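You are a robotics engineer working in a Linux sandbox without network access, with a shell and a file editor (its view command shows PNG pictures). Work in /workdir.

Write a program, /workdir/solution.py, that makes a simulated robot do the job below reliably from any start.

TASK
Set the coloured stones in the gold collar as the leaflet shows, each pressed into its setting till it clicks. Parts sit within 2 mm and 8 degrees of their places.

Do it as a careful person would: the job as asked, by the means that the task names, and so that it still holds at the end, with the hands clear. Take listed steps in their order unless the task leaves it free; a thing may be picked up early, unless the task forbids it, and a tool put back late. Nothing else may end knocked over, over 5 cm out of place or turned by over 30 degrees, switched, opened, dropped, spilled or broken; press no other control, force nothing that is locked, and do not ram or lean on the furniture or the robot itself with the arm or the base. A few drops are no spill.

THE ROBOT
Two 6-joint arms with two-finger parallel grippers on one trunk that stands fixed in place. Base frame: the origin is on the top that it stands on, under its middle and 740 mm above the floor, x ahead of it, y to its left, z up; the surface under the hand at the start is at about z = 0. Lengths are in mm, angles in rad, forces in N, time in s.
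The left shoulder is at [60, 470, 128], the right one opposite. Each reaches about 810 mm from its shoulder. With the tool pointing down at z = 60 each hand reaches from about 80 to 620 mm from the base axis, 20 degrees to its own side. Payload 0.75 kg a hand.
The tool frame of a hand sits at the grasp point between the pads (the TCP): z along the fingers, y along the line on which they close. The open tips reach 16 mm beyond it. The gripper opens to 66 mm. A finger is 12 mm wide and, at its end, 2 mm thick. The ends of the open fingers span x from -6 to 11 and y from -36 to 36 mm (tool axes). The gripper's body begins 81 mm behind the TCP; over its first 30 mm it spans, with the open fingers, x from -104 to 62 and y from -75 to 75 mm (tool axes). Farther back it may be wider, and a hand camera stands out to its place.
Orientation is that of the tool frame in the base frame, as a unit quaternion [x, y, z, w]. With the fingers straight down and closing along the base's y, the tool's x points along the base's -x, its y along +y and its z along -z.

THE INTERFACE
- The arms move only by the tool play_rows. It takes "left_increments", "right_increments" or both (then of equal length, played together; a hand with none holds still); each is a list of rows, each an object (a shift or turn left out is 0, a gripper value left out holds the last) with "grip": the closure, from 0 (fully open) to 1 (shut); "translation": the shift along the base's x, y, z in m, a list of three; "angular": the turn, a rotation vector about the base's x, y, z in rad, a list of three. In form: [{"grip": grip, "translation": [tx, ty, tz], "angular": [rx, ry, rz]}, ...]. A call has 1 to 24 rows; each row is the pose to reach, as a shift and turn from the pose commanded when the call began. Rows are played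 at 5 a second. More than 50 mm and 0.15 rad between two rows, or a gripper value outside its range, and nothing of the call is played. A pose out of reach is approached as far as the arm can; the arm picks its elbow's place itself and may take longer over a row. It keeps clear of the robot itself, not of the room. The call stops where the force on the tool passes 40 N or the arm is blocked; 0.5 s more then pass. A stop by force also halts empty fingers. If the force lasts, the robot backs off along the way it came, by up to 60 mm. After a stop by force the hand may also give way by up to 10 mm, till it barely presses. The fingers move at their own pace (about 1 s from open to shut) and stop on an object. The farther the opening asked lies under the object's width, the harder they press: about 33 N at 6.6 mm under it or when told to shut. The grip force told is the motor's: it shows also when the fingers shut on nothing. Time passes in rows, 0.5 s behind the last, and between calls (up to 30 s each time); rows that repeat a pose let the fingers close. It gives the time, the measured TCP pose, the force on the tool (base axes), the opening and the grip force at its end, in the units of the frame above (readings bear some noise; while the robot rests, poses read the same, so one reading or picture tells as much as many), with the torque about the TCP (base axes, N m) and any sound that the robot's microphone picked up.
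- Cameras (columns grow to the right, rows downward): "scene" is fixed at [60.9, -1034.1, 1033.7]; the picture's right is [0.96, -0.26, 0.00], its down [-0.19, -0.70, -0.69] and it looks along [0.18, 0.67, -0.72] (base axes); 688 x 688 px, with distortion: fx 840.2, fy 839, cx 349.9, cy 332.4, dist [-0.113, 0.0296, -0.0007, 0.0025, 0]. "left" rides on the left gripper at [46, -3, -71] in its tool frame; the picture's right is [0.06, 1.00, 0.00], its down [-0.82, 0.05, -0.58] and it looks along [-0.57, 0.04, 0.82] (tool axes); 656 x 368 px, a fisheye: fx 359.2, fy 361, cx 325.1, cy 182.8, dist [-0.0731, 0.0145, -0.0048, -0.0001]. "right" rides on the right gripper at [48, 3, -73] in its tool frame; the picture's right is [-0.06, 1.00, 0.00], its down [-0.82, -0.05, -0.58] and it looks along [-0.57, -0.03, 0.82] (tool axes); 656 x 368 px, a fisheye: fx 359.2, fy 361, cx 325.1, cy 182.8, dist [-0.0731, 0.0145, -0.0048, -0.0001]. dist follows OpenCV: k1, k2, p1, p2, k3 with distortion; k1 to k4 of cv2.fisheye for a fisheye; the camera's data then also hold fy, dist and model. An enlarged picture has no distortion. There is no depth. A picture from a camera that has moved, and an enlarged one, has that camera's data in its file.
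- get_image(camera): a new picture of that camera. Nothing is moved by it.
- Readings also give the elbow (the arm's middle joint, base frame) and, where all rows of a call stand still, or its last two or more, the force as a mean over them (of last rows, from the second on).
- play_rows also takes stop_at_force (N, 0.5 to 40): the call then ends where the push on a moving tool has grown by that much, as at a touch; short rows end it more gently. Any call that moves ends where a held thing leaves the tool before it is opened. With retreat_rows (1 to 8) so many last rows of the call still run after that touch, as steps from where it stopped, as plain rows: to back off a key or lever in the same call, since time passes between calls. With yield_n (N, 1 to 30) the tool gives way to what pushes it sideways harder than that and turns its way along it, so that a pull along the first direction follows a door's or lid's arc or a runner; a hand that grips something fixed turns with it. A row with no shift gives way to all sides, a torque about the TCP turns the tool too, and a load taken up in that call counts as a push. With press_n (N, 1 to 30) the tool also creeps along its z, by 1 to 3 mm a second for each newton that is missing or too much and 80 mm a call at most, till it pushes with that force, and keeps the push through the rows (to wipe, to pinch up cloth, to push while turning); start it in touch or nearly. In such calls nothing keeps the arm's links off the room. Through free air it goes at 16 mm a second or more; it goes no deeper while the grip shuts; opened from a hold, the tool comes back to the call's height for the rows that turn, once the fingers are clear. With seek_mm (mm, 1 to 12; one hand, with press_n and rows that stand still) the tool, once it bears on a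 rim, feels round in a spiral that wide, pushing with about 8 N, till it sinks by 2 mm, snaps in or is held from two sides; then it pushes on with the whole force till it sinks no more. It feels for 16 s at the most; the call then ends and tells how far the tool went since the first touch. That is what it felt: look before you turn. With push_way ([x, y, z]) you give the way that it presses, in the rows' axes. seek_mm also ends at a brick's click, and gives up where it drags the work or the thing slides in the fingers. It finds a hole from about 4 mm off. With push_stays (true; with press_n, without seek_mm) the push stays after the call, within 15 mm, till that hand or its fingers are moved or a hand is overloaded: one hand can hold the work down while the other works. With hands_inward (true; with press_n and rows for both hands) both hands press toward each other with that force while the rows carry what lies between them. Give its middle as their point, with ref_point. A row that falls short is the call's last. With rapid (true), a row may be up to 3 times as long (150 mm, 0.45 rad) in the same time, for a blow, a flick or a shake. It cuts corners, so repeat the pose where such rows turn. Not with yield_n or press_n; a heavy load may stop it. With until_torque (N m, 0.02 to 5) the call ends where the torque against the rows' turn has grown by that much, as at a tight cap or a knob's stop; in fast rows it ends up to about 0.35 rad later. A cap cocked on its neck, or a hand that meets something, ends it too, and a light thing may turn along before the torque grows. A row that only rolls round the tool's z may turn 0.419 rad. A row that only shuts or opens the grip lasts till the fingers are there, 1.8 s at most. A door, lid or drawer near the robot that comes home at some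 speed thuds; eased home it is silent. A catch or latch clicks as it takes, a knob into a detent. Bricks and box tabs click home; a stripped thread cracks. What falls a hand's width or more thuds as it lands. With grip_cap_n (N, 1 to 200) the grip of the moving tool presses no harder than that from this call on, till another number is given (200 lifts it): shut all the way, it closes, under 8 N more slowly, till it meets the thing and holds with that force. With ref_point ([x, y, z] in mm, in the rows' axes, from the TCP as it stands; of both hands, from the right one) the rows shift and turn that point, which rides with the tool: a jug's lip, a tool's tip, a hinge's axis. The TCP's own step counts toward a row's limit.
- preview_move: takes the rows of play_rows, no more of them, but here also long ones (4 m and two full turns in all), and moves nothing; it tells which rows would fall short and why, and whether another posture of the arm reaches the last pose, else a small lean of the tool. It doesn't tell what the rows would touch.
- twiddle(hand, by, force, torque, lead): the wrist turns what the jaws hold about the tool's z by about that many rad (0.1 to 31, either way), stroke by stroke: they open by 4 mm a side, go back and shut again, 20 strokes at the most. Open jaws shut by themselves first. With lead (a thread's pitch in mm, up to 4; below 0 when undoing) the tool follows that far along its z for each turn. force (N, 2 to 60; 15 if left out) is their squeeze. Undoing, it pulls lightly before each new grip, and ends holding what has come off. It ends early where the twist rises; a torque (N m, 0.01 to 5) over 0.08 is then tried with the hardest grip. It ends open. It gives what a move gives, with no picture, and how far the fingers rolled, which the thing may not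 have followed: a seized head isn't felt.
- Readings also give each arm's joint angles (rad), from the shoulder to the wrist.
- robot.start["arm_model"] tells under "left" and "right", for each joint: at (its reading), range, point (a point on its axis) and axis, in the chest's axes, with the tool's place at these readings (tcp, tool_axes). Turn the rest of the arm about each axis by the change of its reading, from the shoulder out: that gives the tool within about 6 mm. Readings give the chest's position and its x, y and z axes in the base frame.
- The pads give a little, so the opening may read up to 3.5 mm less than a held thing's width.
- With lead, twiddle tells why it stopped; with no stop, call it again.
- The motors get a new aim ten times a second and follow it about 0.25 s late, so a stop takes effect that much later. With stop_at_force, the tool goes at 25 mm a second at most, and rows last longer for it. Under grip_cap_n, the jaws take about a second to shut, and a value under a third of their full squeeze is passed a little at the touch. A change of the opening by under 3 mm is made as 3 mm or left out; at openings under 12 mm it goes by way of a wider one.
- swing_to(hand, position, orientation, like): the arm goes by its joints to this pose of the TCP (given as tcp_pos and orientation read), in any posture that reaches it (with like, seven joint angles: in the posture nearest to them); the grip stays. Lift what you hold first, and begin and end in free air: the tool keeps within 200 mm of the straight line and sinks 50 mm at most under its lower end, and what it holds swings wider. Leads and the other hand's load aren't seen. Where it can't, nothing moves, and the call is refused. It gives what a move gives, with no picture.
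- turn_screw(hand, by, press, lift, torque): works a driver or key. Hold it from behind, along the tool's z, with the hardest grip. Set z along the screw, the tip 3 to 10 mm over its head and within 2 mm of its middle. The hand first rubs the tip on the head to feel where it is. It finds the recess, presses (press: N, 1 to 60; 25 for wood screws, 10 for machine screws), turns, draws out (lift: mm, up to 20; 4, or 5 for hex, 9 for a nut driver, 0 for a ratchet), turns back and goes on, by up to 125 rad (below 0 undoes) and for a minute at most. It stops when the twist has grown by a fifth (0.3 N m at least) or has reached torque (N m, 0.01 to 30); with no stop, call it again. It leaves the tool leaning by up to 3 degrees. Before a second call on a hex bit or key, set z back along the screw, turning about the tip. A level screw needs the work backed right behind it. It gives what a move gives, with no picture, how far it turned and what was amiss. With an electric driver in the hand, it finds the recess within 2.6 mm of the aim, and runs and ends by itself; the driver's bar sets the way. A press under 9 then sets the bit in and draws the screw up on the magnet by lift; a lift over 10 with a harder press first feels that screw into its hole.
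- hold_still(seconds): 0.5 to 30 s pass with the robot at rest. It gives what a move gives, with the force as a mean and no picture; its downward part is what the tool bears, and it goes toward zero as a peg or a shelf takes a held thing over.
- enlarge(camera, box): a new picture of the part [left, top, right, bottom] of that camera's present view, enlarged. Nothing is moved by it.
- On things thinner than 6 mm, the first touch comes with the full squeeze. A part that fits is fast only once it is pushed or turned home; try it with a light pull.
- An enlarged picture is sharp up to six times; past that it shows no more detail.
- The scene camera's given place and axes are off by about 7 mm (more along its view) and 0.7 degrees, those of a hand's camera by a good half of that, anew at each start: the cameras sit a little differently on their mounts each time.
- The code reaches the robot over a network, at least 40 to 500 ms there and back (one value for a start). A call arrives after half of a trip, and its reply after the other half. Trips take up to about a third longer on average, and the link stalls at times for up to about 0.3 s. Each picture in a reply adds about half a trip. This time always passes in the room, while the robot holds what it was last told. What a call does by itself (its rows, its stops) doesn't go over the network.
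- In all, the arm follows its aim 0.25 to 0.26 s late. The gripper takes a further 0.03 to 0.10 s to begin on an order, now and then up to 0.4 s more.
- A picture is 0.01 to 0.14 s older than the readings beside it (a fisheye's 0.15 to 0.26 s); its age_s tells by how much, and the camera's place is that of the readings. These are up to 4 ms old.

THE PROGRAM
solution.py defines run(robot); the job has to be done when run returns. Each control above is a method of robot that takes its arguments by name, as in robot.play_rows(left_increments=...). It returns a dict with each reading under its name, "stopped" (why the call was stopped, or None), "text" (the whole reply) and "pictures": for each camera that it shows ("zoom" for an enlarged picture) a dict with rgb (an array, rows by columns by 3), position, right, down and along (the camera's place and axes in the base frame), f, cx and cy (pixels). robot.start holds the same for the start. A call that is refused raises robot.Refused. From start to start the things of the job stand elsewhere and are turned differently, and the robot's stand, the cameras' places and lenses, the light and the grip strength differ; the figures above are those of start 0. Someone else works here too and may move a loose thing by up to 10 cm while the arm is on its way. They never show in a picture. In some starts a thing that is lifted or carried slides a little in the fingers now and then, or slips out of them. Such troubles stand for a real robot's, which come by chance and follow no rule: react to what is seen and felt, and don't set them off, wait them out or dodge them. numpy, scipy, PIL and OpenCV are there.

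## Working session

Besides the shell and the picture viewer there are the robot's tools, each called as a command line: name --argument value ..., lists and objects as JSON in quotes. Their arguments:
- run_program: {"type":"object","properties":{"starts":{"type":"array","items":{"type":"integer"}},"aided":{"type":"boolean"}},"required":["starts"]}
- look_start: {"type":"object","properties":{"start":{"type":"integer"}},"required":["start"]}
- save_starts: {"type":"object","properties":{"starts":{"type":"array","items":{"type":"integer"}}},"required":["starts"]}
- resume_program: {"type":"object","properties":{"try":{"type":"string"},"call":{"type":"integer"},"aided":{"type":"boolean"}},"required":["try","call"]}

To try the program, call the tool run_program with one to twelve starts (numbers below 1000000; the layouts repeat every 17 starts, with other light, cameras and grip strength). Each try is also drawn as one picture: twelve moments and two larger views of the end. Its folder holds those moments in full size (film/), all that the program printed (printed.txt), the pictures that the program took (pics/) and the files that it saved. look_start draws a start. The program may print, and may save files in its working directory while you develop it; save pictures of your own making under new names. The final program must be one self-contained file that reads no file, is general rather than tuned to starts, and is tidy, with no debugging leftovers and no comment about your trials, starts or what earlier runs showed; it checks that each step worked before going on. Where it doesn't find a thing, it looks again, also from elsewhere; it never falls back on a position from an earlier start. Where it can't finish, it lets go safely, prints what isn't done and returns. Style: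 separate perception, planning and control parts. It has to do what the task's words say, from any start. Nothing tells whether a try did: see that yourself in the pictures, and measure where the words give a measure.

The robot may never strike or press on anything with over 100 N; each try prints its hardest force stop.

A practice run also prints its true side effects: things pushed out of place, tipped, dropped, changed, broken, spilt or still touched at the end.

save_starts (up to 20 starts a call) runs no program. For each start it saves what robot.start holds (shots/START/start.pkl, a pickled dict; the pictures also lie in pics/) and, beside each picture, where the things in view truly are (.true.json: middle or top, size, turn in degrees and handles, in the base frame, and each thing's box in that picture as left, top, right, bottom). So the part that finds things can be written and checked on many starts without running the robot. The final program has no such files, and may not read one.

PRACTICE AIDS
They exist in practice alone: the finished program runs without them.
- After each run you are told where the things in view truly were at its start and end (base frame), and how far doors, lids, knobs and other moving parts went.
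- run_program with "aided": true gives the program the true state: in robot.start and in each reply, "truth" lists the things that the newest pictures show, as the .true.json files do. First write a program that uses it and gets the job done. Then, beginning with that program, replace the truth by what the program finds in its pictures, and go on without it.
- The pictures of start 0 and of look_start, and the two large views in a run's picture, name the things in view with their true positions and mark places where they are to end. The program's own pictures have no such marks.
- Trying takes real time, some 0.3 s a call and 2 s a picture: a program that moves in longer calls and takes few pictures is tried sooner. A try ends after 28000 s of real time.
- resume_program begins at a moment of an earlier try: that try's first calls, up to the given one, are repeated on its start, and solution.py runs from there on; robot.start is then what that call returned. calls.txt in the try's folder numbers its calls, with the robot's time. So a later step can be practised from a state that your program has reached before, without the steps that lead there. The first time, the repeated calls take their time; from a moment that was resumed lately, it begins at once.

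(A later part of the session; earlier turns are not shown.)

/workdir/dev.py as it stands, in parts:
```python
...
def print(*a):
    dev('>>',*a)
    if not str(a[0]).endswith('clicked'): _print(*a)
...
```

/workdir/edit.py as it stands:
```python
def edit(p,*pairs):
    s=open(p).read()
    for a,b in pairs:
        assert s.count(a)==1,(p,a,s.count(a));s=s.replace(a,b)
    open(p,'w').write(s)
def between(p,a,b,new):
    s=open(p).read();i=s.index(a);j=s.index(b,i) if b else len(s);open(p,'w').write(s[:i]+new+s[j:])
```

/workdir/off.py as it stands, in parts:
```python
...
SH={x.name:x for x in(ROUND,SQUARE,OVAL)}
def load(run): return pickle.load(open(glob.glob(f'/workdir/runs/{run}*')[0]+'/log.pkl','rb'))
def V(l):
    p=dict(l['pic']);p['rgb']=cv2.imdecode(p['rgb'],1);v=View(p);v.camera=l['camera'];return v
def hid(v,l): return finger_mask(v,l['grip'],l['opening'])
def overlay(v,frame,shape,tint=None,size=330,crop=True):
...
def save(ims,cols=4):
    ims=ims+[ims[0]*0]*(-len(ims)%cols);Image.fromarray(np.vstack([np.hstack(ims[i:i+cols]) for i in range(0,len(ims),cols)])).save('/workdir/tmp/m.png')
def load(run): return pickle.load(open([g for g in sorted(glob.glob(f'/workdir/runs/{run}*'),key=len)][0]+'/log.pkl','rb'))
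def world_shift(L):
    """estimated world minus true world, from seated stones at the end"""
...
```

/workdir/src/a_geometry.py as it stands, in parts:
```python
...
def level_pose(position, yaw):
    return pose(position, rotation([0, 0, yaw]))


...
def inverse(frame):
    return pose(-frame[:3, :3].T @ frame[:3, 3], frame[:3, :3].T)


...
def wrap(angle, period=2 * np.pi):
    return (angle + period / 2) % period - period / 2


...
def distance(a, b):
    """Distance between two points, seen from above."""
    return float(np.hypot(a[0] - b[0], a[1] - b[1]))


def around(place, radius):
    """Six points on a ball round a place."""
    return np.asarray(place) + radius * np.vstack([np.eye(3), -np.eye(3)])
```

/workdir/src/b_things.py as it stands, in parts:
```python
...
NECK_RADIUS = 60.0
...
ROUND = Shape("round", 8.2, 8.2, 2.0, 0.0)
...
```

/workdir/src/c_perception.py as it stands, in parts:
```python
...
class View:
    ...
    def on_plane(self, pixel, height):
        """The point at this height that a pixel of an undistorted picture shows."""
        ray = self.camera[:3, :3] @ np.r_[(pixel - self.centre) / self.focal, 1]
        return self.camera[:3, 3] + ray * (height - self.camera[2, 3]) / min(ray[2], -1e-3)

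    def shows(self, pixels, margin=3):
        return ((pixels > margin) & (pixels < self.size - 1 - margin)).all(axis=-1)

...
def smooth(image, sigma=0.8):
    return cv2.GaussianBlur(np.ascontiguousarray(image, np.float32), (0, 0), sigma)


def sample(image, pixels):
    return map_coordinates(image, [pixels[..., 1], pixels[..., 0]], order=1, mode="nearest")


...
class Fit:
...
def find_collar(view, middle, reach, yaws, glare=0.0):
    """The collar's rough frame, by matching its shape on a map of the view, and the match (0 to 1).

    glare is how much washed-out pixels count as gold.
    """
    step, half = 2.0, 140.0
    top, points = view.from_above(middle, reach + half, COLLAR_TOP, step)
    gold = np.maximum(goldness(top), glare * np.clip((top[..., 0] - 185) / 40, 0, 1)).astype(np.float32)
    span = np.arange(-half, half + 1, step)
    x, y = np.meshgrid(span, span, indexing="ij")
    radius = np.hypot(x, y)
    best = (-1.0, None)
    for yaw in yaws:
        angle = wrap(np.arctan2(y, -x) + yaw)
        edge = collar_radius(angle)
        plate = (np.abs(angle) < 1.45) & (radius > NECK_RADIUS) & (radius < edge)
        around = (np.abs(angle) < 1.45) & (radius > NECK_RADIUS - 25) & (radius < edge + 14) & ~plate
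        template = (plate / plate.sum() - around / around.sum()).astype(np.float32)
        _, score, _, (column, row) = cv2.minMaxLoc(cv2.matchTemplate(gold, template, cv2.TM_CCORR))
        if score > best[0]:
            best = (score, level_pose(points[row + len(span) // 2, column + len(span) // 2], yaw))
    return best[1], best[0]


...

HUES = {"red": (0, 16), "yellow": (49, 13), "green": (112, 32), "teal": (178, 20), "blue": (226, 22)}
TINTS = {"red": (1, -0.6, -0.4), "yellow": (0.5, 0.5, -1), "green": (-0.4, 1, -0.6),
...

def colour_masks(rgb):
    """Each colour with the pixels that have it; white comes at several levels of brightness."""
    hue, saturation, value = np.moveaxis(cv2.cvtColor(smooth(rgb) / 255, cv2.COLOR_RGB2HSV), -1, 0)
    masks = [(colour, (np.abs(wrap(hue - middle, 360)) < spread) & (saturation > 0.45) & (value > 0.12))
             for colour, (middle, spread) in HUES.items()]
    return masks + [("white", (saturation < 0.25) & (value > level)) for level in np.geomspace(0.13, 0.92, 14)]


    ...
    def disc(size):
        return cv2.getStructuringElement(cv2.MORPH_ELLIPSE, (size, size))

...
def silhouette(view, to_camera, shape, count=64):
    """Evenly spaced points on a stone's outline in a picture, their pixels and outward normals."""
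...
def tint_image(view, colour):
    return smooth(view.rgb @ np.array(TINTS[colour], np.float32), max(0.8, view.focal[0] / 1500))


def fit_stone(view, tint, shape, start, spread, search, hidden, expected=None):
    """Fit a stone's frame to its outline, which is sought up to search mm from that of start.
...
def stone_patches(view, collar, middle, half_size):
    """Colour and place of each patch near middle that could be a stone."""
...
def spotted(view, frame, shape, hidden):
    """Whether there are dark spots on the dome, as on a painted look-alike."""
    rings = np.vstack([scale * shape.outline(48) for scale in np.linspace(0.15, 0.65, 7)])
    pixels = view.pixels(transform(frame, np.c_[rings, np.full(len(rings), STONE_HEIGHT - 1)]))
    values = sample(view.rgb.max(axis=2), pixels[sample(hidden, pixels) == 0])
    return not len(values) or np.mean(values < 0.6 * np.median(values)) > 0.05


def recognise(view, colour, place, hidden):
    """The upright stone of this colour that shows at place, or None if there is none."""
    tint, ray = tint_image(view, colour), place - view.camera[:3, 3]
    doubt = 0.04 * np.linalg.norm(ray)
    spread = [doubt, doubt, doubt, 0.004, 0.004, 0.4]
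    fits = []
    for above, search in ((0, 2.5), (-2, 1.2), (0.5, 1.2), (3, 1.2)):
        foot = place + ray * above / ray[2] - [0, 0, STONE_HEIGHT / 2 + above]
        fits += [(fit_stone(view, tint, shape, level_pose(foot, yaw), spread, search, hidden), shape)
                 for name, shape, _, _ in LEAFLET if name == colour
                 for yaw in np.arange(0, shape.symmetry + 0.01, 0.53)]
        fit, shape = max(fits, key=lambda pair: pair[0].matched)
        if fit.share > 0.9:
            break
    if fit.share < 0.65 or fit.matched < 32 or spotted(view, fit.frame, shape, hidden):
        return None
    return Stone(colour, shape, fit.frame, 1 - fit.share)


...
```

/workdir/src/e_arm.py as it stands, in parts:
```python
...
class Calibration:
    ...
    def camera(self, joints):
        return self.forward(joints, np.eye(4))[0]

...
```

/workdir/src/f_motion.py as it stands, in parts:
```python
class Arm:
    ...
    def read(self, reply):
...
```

```bash
cd /workdir && cat src/g_job.py dev.py build.sh off.py sheet.py edit.py
```

```text
class Jeweller:
    """Does the job. The arm nearer to the collar sets the stones; the other one passes some to it."""

    def __init__(self, robot):
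        self.robot = robot
        self.arms = [Arm(robot, "left"), Arm(robot, "right")]
        self.settings = [Setting(colour, shape, radius, np.radians(angle))
                         for colour, shape, radius, angles in LEAFLET for angle in angles]
        self.stones, self.last_seen, self.places = [], [], []
        self.collar = self.setter = self.working = None

    def work(self):
        for arm in sorted(self.arms, key=lambda arm: abs(arm.grip[1, 3])):
            arm.move(plan_parking(arm), Arm.FULL_OPENING)
        self.locate_collar()
        for setting in self.settings:
            for _ in range(8):
                try:
                    self.fill(setting)
                    break
                except Setback as setback:
                    print(f"{setting}: {setback}")
                    self.recover()

    def fill(self, setting):
        if not setting.filled:
            stone = self.find(setting.kind)
            arm, yaw = self.arm_for(stone.place), yaw_of(self.collar @ setting.local)
            self.pick(arm, stone, yaw)
            while arm is not self.setter or not np.allclose(arm.load.frame[:3, :3], DOWN, atol=0.1):
                stone, arm = self.put_down(arm), self.setter
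                self.pick(arm, stone, yaw)
            self.insert(setting)
        if not setting.clicked:
            self.press_home(setting)
        print(f"{setting}: clicked")

    # --- Sharing the bench ---

    def arm_for(self, place):
        if distance(place, self.setter.shoulder) < Arm.REACH - 25:
            return self.setter
        return min(self.arms, key=lambda arm: distance(place, arm.shoulder))

    def use(self, arm):
        """Park the other arm and make this one ready."""
        if self.working not in (None, arm):
            self.park()
        self.working = arm
        if not arm.calibration.sightings:
            self.calibrate(arm)

    def park(self):
        self.working.rise(CARRY_HEIGHT + 25)
        self.working.move(plan_parking(self.working), Arm.FULL_OPENING)
        self.working = None

    def recover(self):
        """Bring the working hand back to a known state: empty and above the work."""
        arm = self.working
        if arm is None:
            return
        try:
            if arm.holds():
                self.put_down(arm)
            elif arm.load:
                self.last_seen = [arm.grip[:3, 3]]
        except Setback as setback:
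            print(setback)
        if arm.load:
            arm.set_opening(arm.load.width() + 7)
            arm.load = None
        arm.rise(CARRY_HEIGHT + 15)

    # --- Finding the collar ---

    def locate_collar(self):
        for _ in range(3):
            view = View(self.robot.get_image(camera="scene")["pictures"]["scene"])
            rough, score = find_collar(view, (300, 0), 330, np.radians(np.arange(-180, 180, 6)))
            if score > 0.45:
                yaws = yaw_of(rough) + np.radians(np.arange(-5, 6))
                self.collar = find_collar(view, rough[:2, 3], 10, yaws)[0]
                self.setter = min(self.arms, key=lambda arm: distance(rough[:3, 3], arm.shoulder))
                self.places = search_places(self.collar)
                return
        raise Setback("the collar is not in view")

    def sight_collar(self, arm, view, start, spread, widths, pivot):
        """The collar's frame as this view shows it, or None; the arm's calibration learns from it."""
        hidden = arm.hidden(view)
        standing = [(self.collar @ setting.local, setting.shape) for setting in self.settings if setting.filled]
        if arm.load:
            standing.append((arm.grip @ arm.load.frame, arm.load.shape))
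        cover_stones(hidden, view, standing)
        empty = [setting for setting in self.settings if not setting.filled]
        fit = fit_collar(view, start, spread, widths, hidden, empty, pivot)
        if fit.share < 0.5 or fit.matched < 50:
            return None
        seen = inverse(view.camera) @ fit.frame @ pose(pivot)
        arm.calibration.add(arm.joints, seen, self.collar @ pose(pivot))
        return inverse(view.camera) @ fit.frame

    def calibrate(self, arm):
        """Learn where the arm's fingers and camera truly are by looking at the collar from several sides."""
        bib, yaw = transform(self.collar, BIB_MIDDLE), yaw_of(self.collar)
        ahead = yaw if arm is self.setter else np.arctan2(*(bib - arm.shoulder)[1::-1])
        brightest = 0
        for height, turn in ((120, 0), (90, 1), (90, -1), (70, 0.5), (140, -0.5), (100, 1.5), (100, -1.5)):
            grip = plan_view(arm, self.collar, bib, height, ahead + turn)
            if grip is None or len(arm.calibration.sightings) >= 3:
                continue
            arm.move(grip, Arm.FULL_OPENING)
            view = arm.look()
            fingers = copy(view)
            fingers.rgb = brightest = np.maximum(brightest, view.rgb)
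            fit = fit_fingers(fingers, arm.grip, arm.opening)
            if fit.share > 0.7:
                arm.calibration.grip_in_camera = inverse(view.camera) @ fit.frame
            rough, _ = find_collar(view, self.collar[:2, 3], 44, yaw + np.radians(np.arange(-10, 11, 2)), 0.8)
            for start in (rough, self.collar):
                spread, widths = [10, 10, 10, 0.06, 0.06, 0.06], (20, 14, 8, 4, 3, 2)
                if self.sight_collar(arm, view, start, spread, widths, BIB_MIDDLE) is not None:
                    break
        if not arm.calibration.sightings:
            raise Setback(f"the {arm.side} camera does not make out the collar")

    # --- Finding stones ---

    def find(self, kind):
        """A loose stone of this kind, searching the bench if none is known."""
        for _ in range(len(self.last_seen) + len(self.places)):
            if any(stone.kind == kind for stone in self.stones):
                break
            if self.last_seen:
                self.survey(self.last_seen.pop())
            else:
                self.places.append(self.places.pop(0))
                self.survey(self.places[-1])
        if not any(stone.kind == kind for stone in self.stones):
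            raise Setback("no such stone was found")
        return min((stone for stone in self.stones if stone.kind == kind),
                   key=lambda stone: distance(stone.place, self.setter.shoulder))

    def loose_patches(self, view, middle, radius):
        """The patches near middle that are not stones in their settings."""
        seats = [transform(self.collar @ setting.local, [0, 0, 0]) for setting in self.settings if setting.filled]
        return [(colour, place) for colour, place in stone_patches(view, self.collar, middle, radius + 15)
                if distance(place, middle) < radius and all(distance(place, seat) > 10 for seat in seats)]

    def note(self, stone):
        self.stones = [known for known in self.stones if distance(known.place, stone.place) > 12] + [stone]

    def survey(self, middle):
        """Look over the bench round middle and note the stones there."""
        arm = min(self.arms, key=lambda arm: distance(middle, arm.shoulder))
        self.use(arm)
        grip = plan_view(arm, self.collar, middle, 180, yaw_of(self.collar))
        if grip is None:
            return
        arm.rise(CARRY_HEIGHT + 15)
        arm.move(grip, Arm.FULL_OPENING)
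        places = [place for _, place in self.loose_patches(arm.look(), middle, 170)]
        while places:
            group = [place for place in places if distance(place, places[0]) < 130]
            places = [place for place in places if distance(place, places[0]) >= 130]
            view = arm.look(np.vstack([around(place, 22) for place in group]))
            hidden = arm.hidden(view)
            for colour, place in self.loose_patches(view, middle, 170):
                stone = recognise(view, colour, place, hidden)
                if stone:
                    self.note(stone)

    def sight_stone(self, arm, stone, radius):
        """The stone as the hand's camera shows it now, and the obstacles round it."""
        view = arm.look(around(stone.place, radius))
        hidden = arm.hidden(view)
        places = [place for colour, place in self.loose_patches(view, stone.place, radius) if colour == stone.colour]
        for place in sorted(places, key=lambda place: distance(place, stone.place)):
            seen = recognise(view, stone.colour, place, hidden)
            if seen and seen.kind == stone.kind:
                return seen, obstacles_around(view, seen, hidden)
        raise Setback("the stone is not where it was")

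    # --- Handling stones ---

    def pick(self, arm, stone, best_yaw):
        """Take a stone, looking at it again from above and from close by."""
        self.use(arm)
        self.stones.remove(stone)
        self.last_seen = [stone.place]
        lean = 0.0 if arm is self.setter else PASSING_LEAN
        grasp = plan_grasp(arm, self.collar, stone, np.zeros((0, 3)), best_yaw, lean)
        arm.rise(CARRY_HEIGHT + 10)
        arm.move(backed(grasp.grip, CARRY_HEIGHT + 15 - grasp.grip[2, 3]), Arm.FULL_OPENING)
        stone, obstacles = self.sight_stone(arm, stone, 32)
        grasp = plan_grasp(arm, self.collar, stone, obstacles, yaw_of(grasp.grip), lean)
        if abs(wrap(yaw_of(grasp.grip) - yaw_of(arm.grip))) > 0.3:
            arm.move(backed(grasp.grip, CARRY_HEIGHT + 5 - grasp.grip[2, 3]), grasp.opening)
        arm.move(backed(grasp.grip, 16), grasp.opening)
        stone, _ = self.sight_stone(arm, stone, 20)
        grip = stone.frame_like(grasp.grip @ grasp.hold) @ inverse(grasp.hold)
        if distance(grip[:3, 3], grasp.grip[:3, 3]) > 2.5:
            arm.move(backed(grip, 14))
        arm.move(grip, stride=8)
        if arm.grip[2, 3] > grip[2, 3] + 1.5:
            arm.move(grip)
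        if arm.grip[2, 3] > grip[2, 3] + 3:
            raise Setback("the fingers did not get down beside the stone")
        arm.set_opening(0)
        middle = transform(inverse(arm.grip), stone.place) * [1, 0, 1]
        arm.load = Stone(stone.colour, stone.shape,
                         pose(middle, grasp.hold[:3, :3]) @ pose([0, 0, -STONE_HEIGHT / 2]))
        if not arm.holds():
            raise Setback("the fingers did not close on the stone")
        self.last_seen = []

    def carry(self, arm, frame):
        """Take the held stone, just clear of everything, to above this frame."""
        arm.rise(CARRY_HEIGHT + GRIP_HEIGHT)
        arm.move(raised(frame, CARRY_HEIGHT - frame[2, 3]) @ inverse(arm.load.frame))
        if not arm.holds():
            raise Setback("the stone slipped out of the fingers")

    def let_go(self, arm):
        """Open the fingers just clear of the held stone and lift them; gives the stone as it was left."""
        stone = Stone(arm.load.colour, arm.load.shape, arm.grip @ arm.load.frame)
        arm.set_opening(arm.load.width() + 6)
        arm.load = None
        arm.rise(arm.grip[2, 3] + 22)
        return stone

    def put_down(self, arm):
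        """Set the held stone down on the board, and give it as it lies there."""
        frame = plan_rest(arm, self.collar, self.stones)
        self.carry(arm, frame)
        arm.move(raised(frame, 5) @ inverse(arm.load.frame))
        arm.lower((arm.grip @ arm.load.frame)[2, 3] - BOARD_TOP + 3)
        stone = self.let_go(arm)
        self.note(stone)
        return stone

    def measure_load(self, arm):
        """See how the stone sits between the fingers."""
        stone = arm.load
        view = arm.look(around((arm.grip @ stone.frame @ pose([0, 0, 6]))[:3, 3], 18))
        fit = fit_stone(view, tint_image(view, stone.colour), stone.shape, arm.grip @ stone.frame,
                        [2, 2, 2, 0.004, 0.004, 0.1], 2.5, arm.hidden(view))
        if fit.share < 0.6 or fit.matched < 16:
            raise Setback("the stone does not sit well in the fingers")
        stone.frame = inverse(arm.grip) @ fit.frame

    def insert(self, setting):
        """Lower the held stone into its setting and let go of it."""
        arm, seat = self.setter, self.collar @ setting.local
        arm.clicked = False
        for nudge in ((0, 0), (0, 0), (0.9, 0), (-0.9, 0), (0, 0.9), (0, -0.9)):
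            self.carry(arm, seat @ pose([setting.radius - 38, 0, 0]))
            self.measure_load(arm)
            self.carry(arm, seat)
            view = arm.look()
            seen = self.sight_collar(arm, view, self.collar, [2, 2, 2, 0.01, 0.01, 0.01], (12, 8, 4, 3, 2),
                                     setting.local[:3, 3])
            if seen is None:
                print(f"{setting}: the collar is hard to make out from here")
            found = seat if seen is None else arm.calibration.camera(arm.joints) @ seen @ setting.local
            rim = found @ pose([*nudge, BEZEL_HEIGHT])
            arm.move(raised(rim, 3.5) @ inverse(arm.load.frame))
            arm.line_up(arm.load.frame, rim[:3, 3])
            arm.lower((arm.grip @ arm.load.frame)[2, 3] - rim[2, 3] + 6)
            if arm.clicked or (arm.grip @ arm.load.frame)[2, 3] < rim[2, 3] - 1:
                arm.press(10)
                setting.filled, setting.clicked = True, arm.clicked
                self.let_go(arm)
                return
            print(f"{setting}: the stone met the bezel's rim")
        raise Setback("the stone does not go into its setting")

    def press_home(self, setting):
        """Press on the stone with the shut fingers till it clicks."""
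        arm, seat = self.setter, self.collar @ setting.local
        self.use(arm)
        top = transform(seat, [0, 0, STONE_HEIGHT + 1])
        if distance(arm.grip[:3, 3], top) > 10:
            arm.rise(CARRY_HEIGHT + 10)
            arm.move(down_pose(top + [0, 0, 20], yaw_of(seat)))
        arm.set_opening(0)
        arm.clicked = False
        arm.move(down_pose(top + [0, 0, 4], yaw_of(seat)))
        arm.line_up(np.eye(4), top, 0.8)
        arm.lower(arm.grip[2, 3] - top[2] + 4)
        if not arm.clicked and abs(arm.grip[2, 3] - top[2]) > 2.5:
            setting.filled, self.last_seen = False, [top]
            raise Setback("the stone does not sit in its setting")
        try:
            arm.press(38)
        finally:
            setting.clicked = arm.clicked
        arm.rise(CARRY_HEIGHT + 10)
        if not setting.clicked:
            raise Setback("no click was heard")

    def finish(self):
        """Let go, take the hands away and tell what is left undone."""
        try:
            self.recover()
            if self.working:
                self.park()
        except Setback as setback:
            print(setback)
        undone = [str(setting) for setting in self.settings if not setting.clicked]
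        print("Not done: " + "; ".join(undone) if undone else "All stones are set and have clicked.")


def run(robot):
    jeweller = Jeweller(robot)
    try:
        jeweller.work()
    except Setback as setback:
        print(setback)
    jeweller.finish()
import pickle,time,sys,traceback
np.set_printoptions(suppress=True,linewidth=200,precision=2)
LOG=[];MOVES=[];OUT=open('dev.txt','w');T0=time.time()
DEG=np.r_[1,1,1,57.3,57.3,57.3]
_print=print
def dev(*a): _print(*a,file=OUT,flush=True)
def print(*a):
    dev('>>',*a)
    if not str(a[0]).endswith('clicked'): _print(*a)
class Spy:
    def __init__(s,robot): s._r=robot;s.start=robot.start;s.Refused=robot.Refused;s.last=None;s.n=0
    def __getattr__(s,n):
        f=getattr(s._r,n)
        def g(**k):
            r=f(**k);s.last=r;s.n+=1
            odd=[l for l in r['text'].split('\n') if not l.startswith(('left_','right_','chest','time','truth','every row','right joints','left joints')) and n not in('enlarge','get_image')]
            if odd: dev('   TEXT',s.n,[o[:300] for o in odd])
            return r
        return g
def wrapm(cls,name,after):
    f=getattr(cls,name)
    def g(self,*a,**k):
        r=f(self,*a,**k);after(self,r,*a,**k);return r
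    setattr(cls,name,g)
def _look(self,v,points=None):
    r=self.robot.last;tag=sys._getframe(2).f_code.co_name;pic=dict(list(r['pictures'].values())[0]);pic['rgb']=cv2.imencode('.png',np.asarray(pic['rgb']))[1]
    LOG.append(dict(tag=tag,call=self.robot.n,side=self.side,pic=pic,camera=v.camera,joints=self.joints,opening=self.opening,truth=r.get('truth'),grip=self.grip,load=copy(self.load) and (self.load.colour,self.load.shape.name,self.load.frame.copy()),collar=JOB.collar,filled=[x.filled for x in JOB.settings]))
    dev(f' [{len(LOG)-1}] call {self.robot.n} {self.side} {tag}',truth_of(self) if tag not in('survey','calibrate') else '')
wrapm(Arm,'look',_look)
def _mv(self,r,goal,*a,**k):
    d=difference(self.grip,goal);MOVES.append((self.side,self.joints,self.posture(goal),self.lag.values,d,sys._getframe(2).f_code.co_name))
    if np.linalg.norm(d[:3])>4: dev('  move off',d*DEG,sys._getframe(2).f_code.co_name)
wrapm(Arm,'move',_mv)
def truth_of(arm):
    T=[t for t in arm.robot.last.get('truth') or [] if t['name'].endswith('stone')]
    t=min(T,key=lambda t:np.linalg.norm(t['centre']-arm.grip[:3,3]),default=None)
    return t and (t['name'],t['centre'],t['yaw'],t['tilt'])
def _lower(self,r,depth):
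    f=self.grip@self.load.frame if self.load else self.grip
    near=min((JOB.collar@x.local for x in JOB.settings),key=lambda s:distance(s[:3,3],f[:3,3]))
    dev('  lowered',round(depth,1),transform(inverse(near),f[:3,3]),self.push,sys._getframe(2).f_code.co_name)
wrapm(Arm,'lower',_lower)
def _lu(self,r,offset,target,tolerance=0):
    f,j=self.forward(self.joints,offset);way=j[:3,1]/j[2,1];dev('  lined',target-f[:3,3]-way*(target[2]-f[2,3]),'call',self.robot.n)
wrapm(Arm,'line_up',_lu)
def _play(self,r,*a,**k):
    if sys._getframe(2).f_code.co_name=='press': dev('    push',round(self.push),round(self.grip[2,3],1),self.clicked)
wrapm(Arm,'play',_play)
LEARN=[]
wrapm(Lag,'learn',lambda s,r,*a:LEARN.append((float(np.sign(s.kinematics.points[1][1])),)+a))
_letgo=Jeweller.let_go
def _lg(self,arm):
    if sys._getframe(1).f_code.co_name=='insert' and BIAS:
        st=sys._getframe(1).f_locals['setting'];v=arm.look();h=arm.hidden(v)
        cover_stones(h,v,[(self.collar@x.local,x.shape) for x in self.settings if x.filled])
        c=FC(v,self.collar,[2,2,2,.01,.01,.01],(12,8,4,3,2),h,[x for x in self.settings if not x.filled],st.local[:3,3]).frame@st.local
        dev('  BIAS',st.shape.name,transform(inverse(c),(arm.grip@arm.load.frame)[:3,3]))
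    return _letgo(self,arm)
Jeweller.let_go=_lg;FC=fit_collar;BIAS=True
def wrapf(name,after):
    f=globals()[name]
    def g(*a,**k):
        r=f(*a,**k);after(r,*a,**k);return r
    globals()[name]=g
wrapf('fit_collar',lambda r,v,st,sp,w,h,e,piv:dev('  collar',difference(r.frame@pose(piv),JOB.collar@pose(piv))*DEG,r.matched,round(r.share,2)))
wrapf('fit_fingers',lambda r,v,g,o:dev('  fingers',(inverse(g)@r.frame)[:3,3],round(r.share,2)))
wrapf('recognise',lambda r,v,c,p,h:dev('  rec',c,p.round(),r and (r.shape.name,r.frame[:3,3].round(1),round(np.degrees(yaw_of(r.frame))),round(r.misfit,2))) if r or c!='white' else None)
def _fs(r,v,t,sh,start,*a,**k):
    if sys._getframe(2).f_code.co_name=='measure_load': dev('  load',(inverse(start)@r.frame)[:3,3],np.degrees(rotation_vector((inverse(start)@r.frame)[:3,:3])),r.matched,round(r.share,2))
wrapf('fit_stone',_fs)
wrapm(Jeweller,'pick',lambda s,r,arm,*a:dev('  picked',arm.load,arm.load.frame[:3,3],arm.opening,'call',s.robot.n))
def run(robot):
    global JOB
    robot=Spy(robot);JOB=Jeweller(robot)
    try:
        try: JOB.work()
        except Setback as e: print(e)
        JOB.finish()
    finally:
        pickle.dump((LOG,MOVES),open('log.pkl','wb'));pickle.dump(LEARN,open('learn.pkl','wb'));dev('real',round(time.time()-T0),'cpu',round(time.process_time()))
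#!/bin/bash
# usage: build.sh [extra dev files]
cd /workdir; out=""
for f in src/*.py "$@"; do out="$out$(cat $f)"$'\n\n\n'; done
printf '%s\n' "$(printf '%s' "$out")" > solution.py
exec(open('/workdir/solution.py').read())
import pickle,time,glob,sys
from PIL import Image
np.set_printoptions(suppress=True,linewidth=200,precision=2)
SH={x.name:x for x in(ROUND,SQUARE,OVAL)}
def load(run): return pickle.load(open(glob.glob(f'/workdir/runs/{run}*')[0]+'/log.pkl','rb'))
def V(l):
    p=dict(l['pic']);p['rgb']=cv2.imdecode(p['rgb'],1);v=View(p);v.camera=l['camera'];return v
def hid(v,l): return finger_mask(v,l['grip'],l['opening'])
def overlay(v,frame,shape,tint=None,size=330,crop=True):
    tc=inverse(v.camera)@frame;pts,px,n=silhouette(v,tc,shape);im=v.rgb.clip(0,255).astype(np.uint8).copy()
    c=px.mean(0);r=max(np.abs(px-c).max()*1.4,20);k=size/(2*r)
    im=cv2.warpAffine(im,np.array([[k,0,size/2-k*c[0]],[0,k,size/2-k*c[1]]]),(size,size),flags=cv2.INTER_CUBIC)
    res=np.zeros(len(px))
    if tint is not None:
        fo,cl=falling_edges(tint,px,n,max(2.5,.5*v.focal[0]/tc[2,3]),.5);res=((fo-px)*n).sum(1)
    for a,b,e in zip(px,n,res):
        a=(a-c)*k+size/2;cv2.line(im,tuple(a.round().astype(int)),tuple((a+b*e*k*8).round().astype(int)),(255,255,0),1)
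    return im
def save(ims,cols=4):
    ims=ims+[ims[0]*0]*(-len(ims)%cols);Image.fromarray(np.vstack([np.hstack(ims[i:i+cols]) for i in range(0,len(ims),cols)])).save('/workdir/tmp/m.png')
def load(run): return pickle.load(open([g for g in sorted(glob.glob(f'/workdir/runs/{run}*'),key=len)][0]+'/log.pkl','rb'))
def world_shift(L):
    """estimated world minus true world, from seated stones at the end"""
    T=[t for t in L[-1]['truth'] if t['name'].endswith('stone') and t['centre'][2]==27]
    S=[Setting(c,sh,r,np.radians(a)) for c,sh,r,an in LEAFLET for a in an];d=[]
    for l in L[::-1][:30]:
      for t in l['truth']:
        if t['name'].endswith('stone') and t['centre'][2]==27:
            c=[(l['collar']@s.local)[:3,3]+[0,0,6]-t['centre'] for s in S if t['name']==f'{s.colour} {s.shape.name} stone']
            d.append(min(c,key=np.linalg.norm))
    return np.median(d,axis=0)
import cv2,sys,pickle,numpy as np
from PIL import Image,ImageDraw
L=pickle.load(open(f'/workdir/runs/{sys.argv[1]}/log.pkl','rb'))[0];H=int(sys.argv[2]);idx=[int(x) for x in sys.argv[3:]]
x=y=0;W=Image.new('RGB',(1300,H*8))
for i in idx:
    im=Image.fromarray(cv2.imdecode(L[i]['pic']['rgb'],1));im=im.resize((im.width*H//im.height,H),Image.LANCZOS);ImageDraw.Draw(im).text((3,3),f"{i} {L[i]['tag']}",fill=(255,0,255))
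    if x+im.width>1300: x=0;y+=H
    W.paste(im,(x,y));x+=im.width
W.crop((0,0,1300,y+H)).save('/workdir/tmp/m.png')
def edit(p,*pairs):
    s=open(p).read()
    for a,b in pairs:
        assert s.count(a)==1,(p,a,s.count(a));s=s.replace(a,b)
    open(p,'w').write(s)
def between(p,a,b,new):
    s=open(p).read();i=s.index(a);j=s.index(b,i) if b else len(s);open(p,'w').write(s[:i]+new+s[j:])
```

```bash
cd /workdir && ls runs && python sheet.py 016_start12 300 41 42 51 81 && cat tmp/t17.py tmp/t21.py && grep -n -A6 -E "^ \[(42|51|81)\]" runs/016_start12/dev.txt | cut -c1-200
```

```text
002_start3
003_start2
004_start2
005_start2
006_start2
007_start2
008_start2
009_start2
010_start2
011_start3
012_start3
013_start3
014_start3
015_start3
016_start1
016_start12
exec(open('/workdir/off.py').read())
L,M=load('013');C=[];ims=[]
for i,l in enumerate(L):
    if l['tag'] not in('survey','sight_stone') or (i<100 and i>12): continue
    v=V(l)
    if v.model: continue
    h=hid(v,l);
    for t in l['truth']:
        w=t['name'].split()
        if w[-1]!='stone': continue
        p=np.array(t['centre']);px=v.pixels(p[None])
        if not v.shows(px,70)[0] or sample(h,px)[0] or p[2]>25: continue
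        P=[q for col,q in stone_patches(v,l['collar'],p,40) if col==w[0] and distance(q,p)<16]
        if P:
            r=next((r for r in(recognise(v,w[0],q,h) for q in P) if r),None);C.append((i,w,r,l['tag'],0))
            if (not r or r.misfit>.15):
                f=r.frame if r else level_pose(P[0]-[0,0,6],0);ims.append(overlay(v,f,SH[w[1]],tint_image(v,w[0])));print(i,w,r and r.misfit)
print(len(C),[(c[0],c[1][0]) for c in C if not c[2] or c[2].shape.name!=c[1][1]],np.percentile([c[2].misfit for c in C if c[2]],[50,90,97,100]))
print(np.array([c[2].frame[2,3] for c in C if c[2] and c[3]=='sight_stone']),np.percentile([c[4] for c in C],[0,50,100]))
if ims: save(ims[:12])
exec(open('/workdir/off.py').read())
out={};ims=[]
for run in sys.argv[1:]:
  L,M=load(run);sh=world_shift(L)
  for i,l in enumerate(L):
    if l['tag'] not in('survey','sight_stone'): continue
    v=V(l)
    if v.model: continue
    h=hid(v,l)
    for t in l['truth']:
        w=t['name'].split()
        if w[-1]!='stone' or t['centre'][2]>25: continue
        p=np.array(t['centre'])+sh;px=v.pixels(p[None])
        if not v.shows(px,70)[0] or sample(h,px)[0]: continue
        tint=tint_image(v,w[0]);F=[fit_stone(v,tint,SH[w[1]],level_pose(p-[dx,dy,6],np.radians(t['yaw']+90)),[9,9,9,.004,.004,.3],3,h) for dx in(-5,0,5) for dy in(-5,0,5)]
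        f=max(F,key=lambda f:f.matched)
        if f.matched<52: continue
        _,o,_=silhouette(v,inverse(v.camera)@f.frame,SH[w[1]]);c=o.mean(0);P=np.vstack([c+(o-c)*k for k in(.3,.5,.65,.8,.88)])
        hsv=cv2.cvtColor(smooth(v.rgb)/255,cv2.COLOR_RGB2HSV);q=P.round().astype(int).clip(0,655);H,S,Vv=hsv[q[:,1],q[:,0]].T
        top=S>=np.percentile(S,60);hue=np.degrees(np.angle(np.exp(1j*np.radians(H[top])).sum()))%360
        out.setdefault(w[0],[]).append([*np.percentile(S,[25,50,80]),wrap(hue,360) if w[0]=='red' else hue,np.median(Vv)])
for k,x in out.items(): print(k,len(x));print(np.percentile(x,[0,10,50,90,100],axis=0).T)
169: [42] call 224 left survey 
170-  rec teal [229.  60.  10.] ('oval', array([233.2,  58.4,   0.3]), 87, 0.05)
171-  rec teal [119.  29.  10.] ('oval', array([119.6,  28.1,   2.6]), 26, 0.0)
172- [43] call 225 left survey 
173- [44] call 229 right survey 
174- [45] call 230 right survey 
175-  rec red [ 334. -445.   10.] ('square', array([ 345.4, -445.4,   -2.7]), 45, 0.0)
--
186: [51] call 241 left survey 
187-  rec red [173.  48.  10.] ('oval', array([176.9,  46.2,   2.2]), 105, 0.05)
188-  rec yellow [123.  72.  10.] None
189-  rec teal [228.  63.  10.] ('oval', array([237.3,  60.4,  -1.8]), 89, 0.03)
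190-  rec blue [212.  17.  10.] ('oval', array([217.3,  15.1,   1.3]), -13, 0.02)
191- [52] call 244 left survey 
192- [53] call 245 left survey 
--
234: [81] call 298 left survey 
235-  rec red [174.  44.  10.] ('oval', array([174. ,  43.8,   4.9]), 104, 0.06)
236-  rec teal [230.  59.  10.] ('oval', array([231.1,  58.3,   1.6]), 87, 0.0)
237-  rec blue [213.  13.  10.] ('oval', array([213.3,  13. ,   4.2]), -14, 0.02)
238-  rec white [129.  66.  10.] ('round', array([129. ,  65.7,   3.1]), 0, 0.14)
239- [82] call 299 left survey 
240->> yellow round stone at +22 degrees: no such stone was found
```

View /workdir/tmp/m.png

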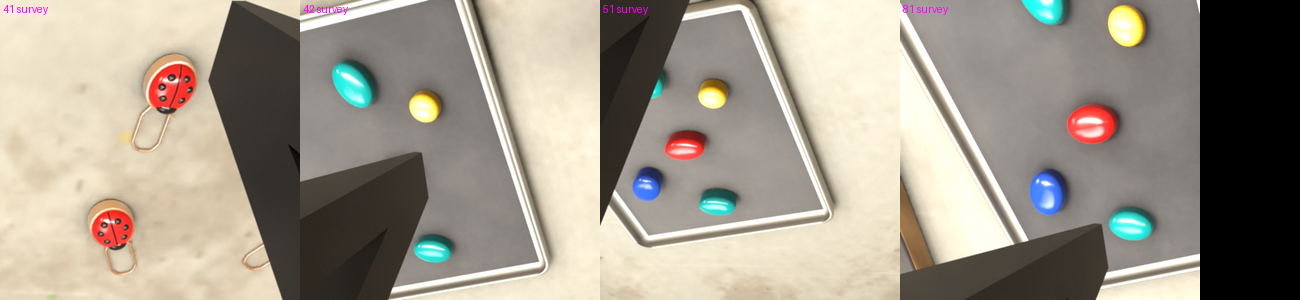

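```bash
cd /workdir && python - <<'EOF'
from edit import *
edit('src/c_perception.py',
('''def colour_masks(rgb):
    """Each colour with the pixels that have it; white comes at several levels of brightness."""
    hue, saturation, value = np.moveaxis(cv2.cvtColor(smooth(rgb) / 255, cv2.COLOR_RGB2HSV), -1, 0)
    masks = [(colour, (np.abs(wrap(hue - middle, 360)) < spread) & (saturation > 0.45) & (value > 0.12))
             for colour, (middle, spread) in HUES.items()]
''','''def hue_saturation_value(rgb):
    return np.moveaxis(cv2.cvtColor(smooth(rgb) / 255, cv2.COLOR_RGB2HSV), -1, 0)


def has_hue(hue, colour):
    middle, spread = HUES[colour]
    return np.abs(wrap(hue - middle, 360)) < spread


def colour_masks(rgb):
    """Each colour with the pixels that have it, at several levels of saturation or brightness."""
    hue, saturation, value = hue_saturation_value(rgb)
    masks = [(colour, has_hue(hue, colour) & (saturation > level) & (value > 0.12))
             for level in (0.5, 0.28) for colour in HUES]
'''),
('"yellow": (49, 13)','"yellow": (50, 15)'),
('''def recognise(view''','''def colour_within(view, frame, shape, hidden):
    """The colour inside a stone's outline, told from the part that glare has washed out least."""
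    outline = silhouette(view, inverse(view.camera) @ frame, shape)[1]
    middle = outline.mean(axis=0)
    pixels = np.vstack([middle + scale * (outline - middle) for scale in (0.3, 0.5, 0.65, 0.8, 0.88)])
    pixels = pixels[view.shows(pixels) & (sample(hidden, pixels) == 0)].round().astype(int)
    if not len(pixels):
        return None
    hue, saturation, _ = hue_saturation_value(view.rgb)[:, pixels[:, 1], pixels[:, 0]]
    if np.percentile(saturation, 80) < 0.22:
        return "white"
    deepest = hue[saturation >= max(np.percentile(saturation, 60), 0.45)]
    votes = {colour: has_hue(deepest, colour).sum() for colour in HUES}
    return next((colour for colour, count in votes.items() if count > 0.2 * len(pixels)), None)


def recognise(view'''),
('''    if fit.share < 0.65 or fit.matched < 32 or spotted(view, fit.frame, shape, hidden):
        return None
''','''    if (fit.share < 0.65 or fit.matched < 32 or colour_within(view, fit.frame, shape, hidden) != colour
            or spotted(view, fit.frame, shape, hidden)):
        return None
'''),
('''        around = (np.abs(angle) < 1.45) & (radius > NECK_RADIUS - 25) & (radius < edge + 14) & ~plate
        template = (plate / plate.sum() - around / around.sum()).astype(np.float32)''',
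'''        border = (np.abs(angle) < 1.45) & (radius > NECK_RADIUS - 25) & (radius < edge + 14) & ~plate
        template = (plate / plate.sum() - border / border.sum()).astype(np.float32)'''))
EOF
./build.sh && cat > tmp/t22.py <<'EOF'
exec(open('/workdir/off.py').read())
ims=[];tot=0;miss=[];wrong=[];mis=[];t0=time.time()
for run in sys.argv[1:]:
  L,M=load(run);sh=world_shift(L)
  for i,l in enumerate(L):
    if l['tag'] not in('survey','sight_stone'): continue
    v=V(l)
    if v.model: continue
    h=hid(v,l);T=[t for t in l['truth'] if t['name'].endswith('stone')]
    mid=v.on_plane(v.size/2,10);R=170 if l['tag']=='survey' else 35
    found=[]
    for col,q in stone_patches(v,l['collar'],mid,R):
        r=recognise(v,col,q,h)
        if r: found.append(r)
    for r in found:
        t=min(T,key=lambda t:distance(np.array(t['centre'])+sh,r.place),default=None)
        if t is None or distance(np.array(t['centre'])+sh,r.place)>20 or t['name']!=str(r):
            wrong.append((run,i,str(r),t and t['name'],round(r.misfit,2)));ims.append(overlay(v,r.frame,r.shape,size=200))
    for t in T:
        p=np.array(t['centre'])+sh;px=v.pixels(around(p,16))
        if p[2]>25 or not v.shows(px,5).all() or sample(h,px).any() or distance(p,mid)>R-15: continue
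        tot+=1;ok=[r for r in found if str(r)==t['name'] and distance(p,r.place)<20]
        if not ok:
            miss.append((run,i,t['name']));ims.append(overlay(v,level_pose(p-[0,0,6],np.radians(t['yaw']+90)),SH[t['name'].split()[1]],size=200))
        else: mis.append(min(r.misfit for r in ok))
print(tot,'miss',miss,'wrong',wrong,np.percentile(mis,[50,90,97,100]),time.time()-t0)
if ims: save(ims[:18],6)
EOF
python tmp/t22.py 016_start12 016_start1
```

```text
112 miss [('016_start12', 51, 'yellow round stone'), ('016_start12', 60, 'yellow round stone'), ('016_start12', 90, 'yellow round stone')] wrong [] [0.   0.05 0.09 0.16] 18.957881450653076
```

View /workdir/tmp/m.png

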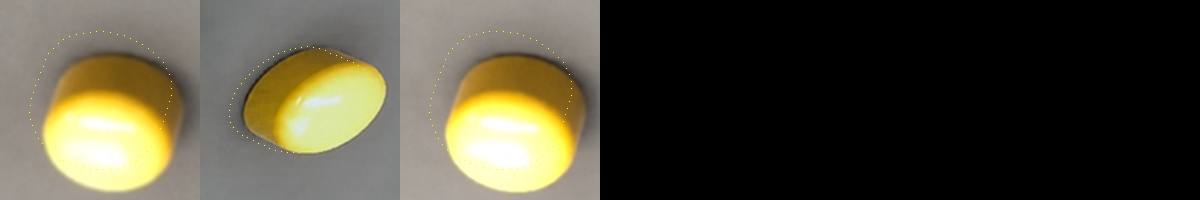

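```bash
cd /workdir && cat > tmp/t23.py <<'EOF'
exec(open('/workdir/off.py').read())
L,M=load('016_start12');sh=world_shift(L);ims=[]
for i in (51,60,90):
    l=L[i];v=V(l);h=hid(v,l)
    for col,q in stone_patches(v,l['collar'],v.on_plane(v.size/2,10),170):
        if col!='yellow': continue
        tint=tint_image(v,col);ray=q-v.camera[:3,3];d=.04*np.linalg.norm(ray)
        F=[fit_stone(v,tint,ROUND,level_pose(q+ray*a/ray[2]-[0,0,6+a],0),[d,d,d,.004,.004,.4],s,h) for a,s in((0, 2.5), (-2, 1.2), (0.5, 1.2), (3, 1.2))]
        f=max(F,key=lambda f:f.matched)
        print(i,q,[(f.matched,round(f.share,2)) for f in F],colour_within(v,f.frame,ROUND,h),spotted(v,f.frame,ROUND,h),f.frame[:3,3])
        ims.append(overlay(v,f.frame,ROUND,tint))
save(ims)
EOF
python tmp/t23.py; cp tmp/m.png tmp/m2.png
```

```text
51 [123.55  71.87  10.  ] [(10, 0.16), (9, 0.14), (8, 0.12), (9, 0.14)] yellow True [123.47  71.59   2.45]
60 [123.14  63.83  10.  ] [(14, 0.22), (18, 0.28), (6, 0.09), (3, 0.05)] yellow False [126.89  71.39   2.84]
90 [122.87  72.18  10.  ] [(7, 0.11), (8, 0.12), (6, 0.09), (3, 0.05)] yellow False [126.05  70.99   3.95]
```

View /workdir/tmp/m2.png

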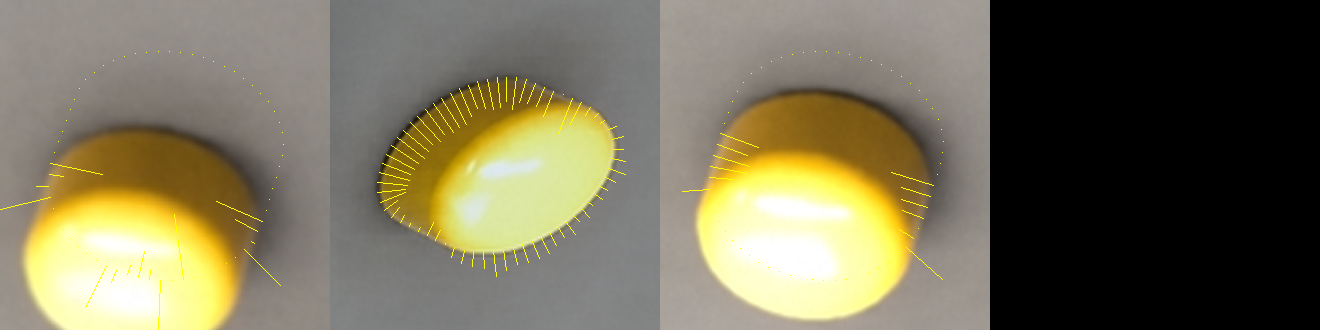

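```bash
cd /workdir && python - <<'EOF'
from edit import *
between('src/c_perception.py','def colour_masks','    for contour in cv2.findContours(mask, cv2.RETR_CCOMP','''def disc(size):
    return cv2.getStructuringElement(cv2.MORPH_ELLIPSE, (size, size))


def colour_masks(rgb):
    """Each colour with its pixels, without and with the glare on it; white at several levels of brightness."""
    hue, saturation, value = hue_saturation_value(rgb)
    for colour in HUES:
        deep = has_hue(hue, colour) & (saturation > 0.45) & (value > 0.12)
        pale = (has_hue(hue, colour) & (saturation > 0.28) & (value > 0.12)) | (value > 0.93)
        yield colour, pale & (cv2.dilate(deep.astype(np.uint8), disc(31)) > 0)
        yield colour, deep
    for level in np.geomspace(0.13, 0.92, 14):
        yield "white", (saturation < 0.25) & (value > level)


def stone_blobs(mask):
    """Middles of the stone-sized, rounded patches on a map with 1 mm to the pixel."""
    mask = cv2.morphologyEx(mask.astype(np.uint8), cv2.MORPH_CLOSE, disc(3))
''')
EOF
./build.sh; python tmp/t23.py;  python tmp/t22.py 016_start12 016_start1
```

```text
51 [128.08  69.93  10.  ] [(59, 0.92), (59, 0.92), (59, 0.92), (59, 0.92)] yellow False [129.83  69.41   4.42]
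51 [123.83  71.98  10.  ] [(9, 0.14), (57, 0.89), (9, 0.14), (6, 0.09)] yellow False [129.51  69.52   4.77]
60 [123.68  65.19  10.  ] [(12, 0.19), (28, 0.44), (11, 0.17), (4, 0.06)] yellow False [126.8   71.01   3.54]
90 [127.91  70.57  10.  ] [(57, 0.89), (58, 0.91), (57, 0.89), (55, 0.86)] yellow False [128.83  70.07   5.66]
90 [123.36  71.75  10.  ] [(6, 0.09), (55, 0.86), (6, 0.09), (6, 0.09)] yellow False [127.82  70.43   6.82]
112 miss [('016_start12', 60, 'yellow round stone')] wrong [] [0.   0.05 0.09 0.14] 18.521719217300415
```

```bash
cd /workdir && sed -i 's/"yellow": (50, 15)/"yellow": (54, 19)/; s/(value > 0.93)/(value > 0.9)/' src/c_perception.py && ./build.sh; python tmp/t23.py;  python tmp/t22.py 016_start12 016_start1 013_start3 015_start3
```

```text
51 [128.08  69.93  10.  ] [(59, 0.92), (59, 0.92), (59, 0.92), (59, 0.92)] yellow False [129.83  69.41   4.42]
51 [123.83  71.98  10.  ] [(9, 0.14), (57, 0.89), (9, 0.14), (6, 0.09)] yellow False [129.51  69.52   4.77]
60 [125.73  68.63  10.  ] [(64, 1.0), (62, 0.97), (62, 0.97), (62, 0.97)] yellow False [127.88  73.36   1.14]
60 [123.4   64.19  10.  ] [(27, 0.42), (13, 0.2), (8, 0.12), (4, 0.06)] yellow False [125.46  67.9    6.89]
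90 [128.08  70.54  10.  ] [(56, 0.88), (57, 0.89), (58, 0.91), (55, 0.86)] yellow False [128.45  70.21   6.1 ]
90 [123.36  71.75  10.  ] [(6, 0.09), (55, 0.86), (6, 0.09), (6, 0.09)] yellow False [127.82  70.43   6.82]Traceback (most recent call last):
  File "/workdir/tmp/t22.py", line 4, in <module>
    L,M=load(run);sh=world_shift(L)
        ~~~~^^^^^
  File "<string>", line 22, in load
FileNotFoundError: [Errno 2] No such file or directory: '/workdir/runs/015_start3/log.pkl'
```

```bash
cd /workdir && python tmp/t22.py 016_start12 016_start1 013_start3; ls runs/014_start3 runs/015_start3
```

```text
353 miss [('013_start3', 150, 'yellow round stone'), ('013_start3', 150, 'red oval stone'), ('013_start3', 247, 'white round stone'), ('013_start3', 247, 'white round stone'), ('013_start3', 248, 'white round stone')] wrong [('013_start3', 124, 'white round stone', 'white round stone', 0.0), ('013_start3', 239, 'white round stone', 'white round stone', 0.0), ('013_start3', 247, 'white round stone', 'white round stone', 0.05)] [0.   0.03 0.07 0.14] 55.471901178359985
runs/014_start3:
calls.txt
film
film.png
pics
printed.txt
solution.py

runs/015_start3:
calls.txt
film
film.png
pics
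printed.txt
solution.py
```

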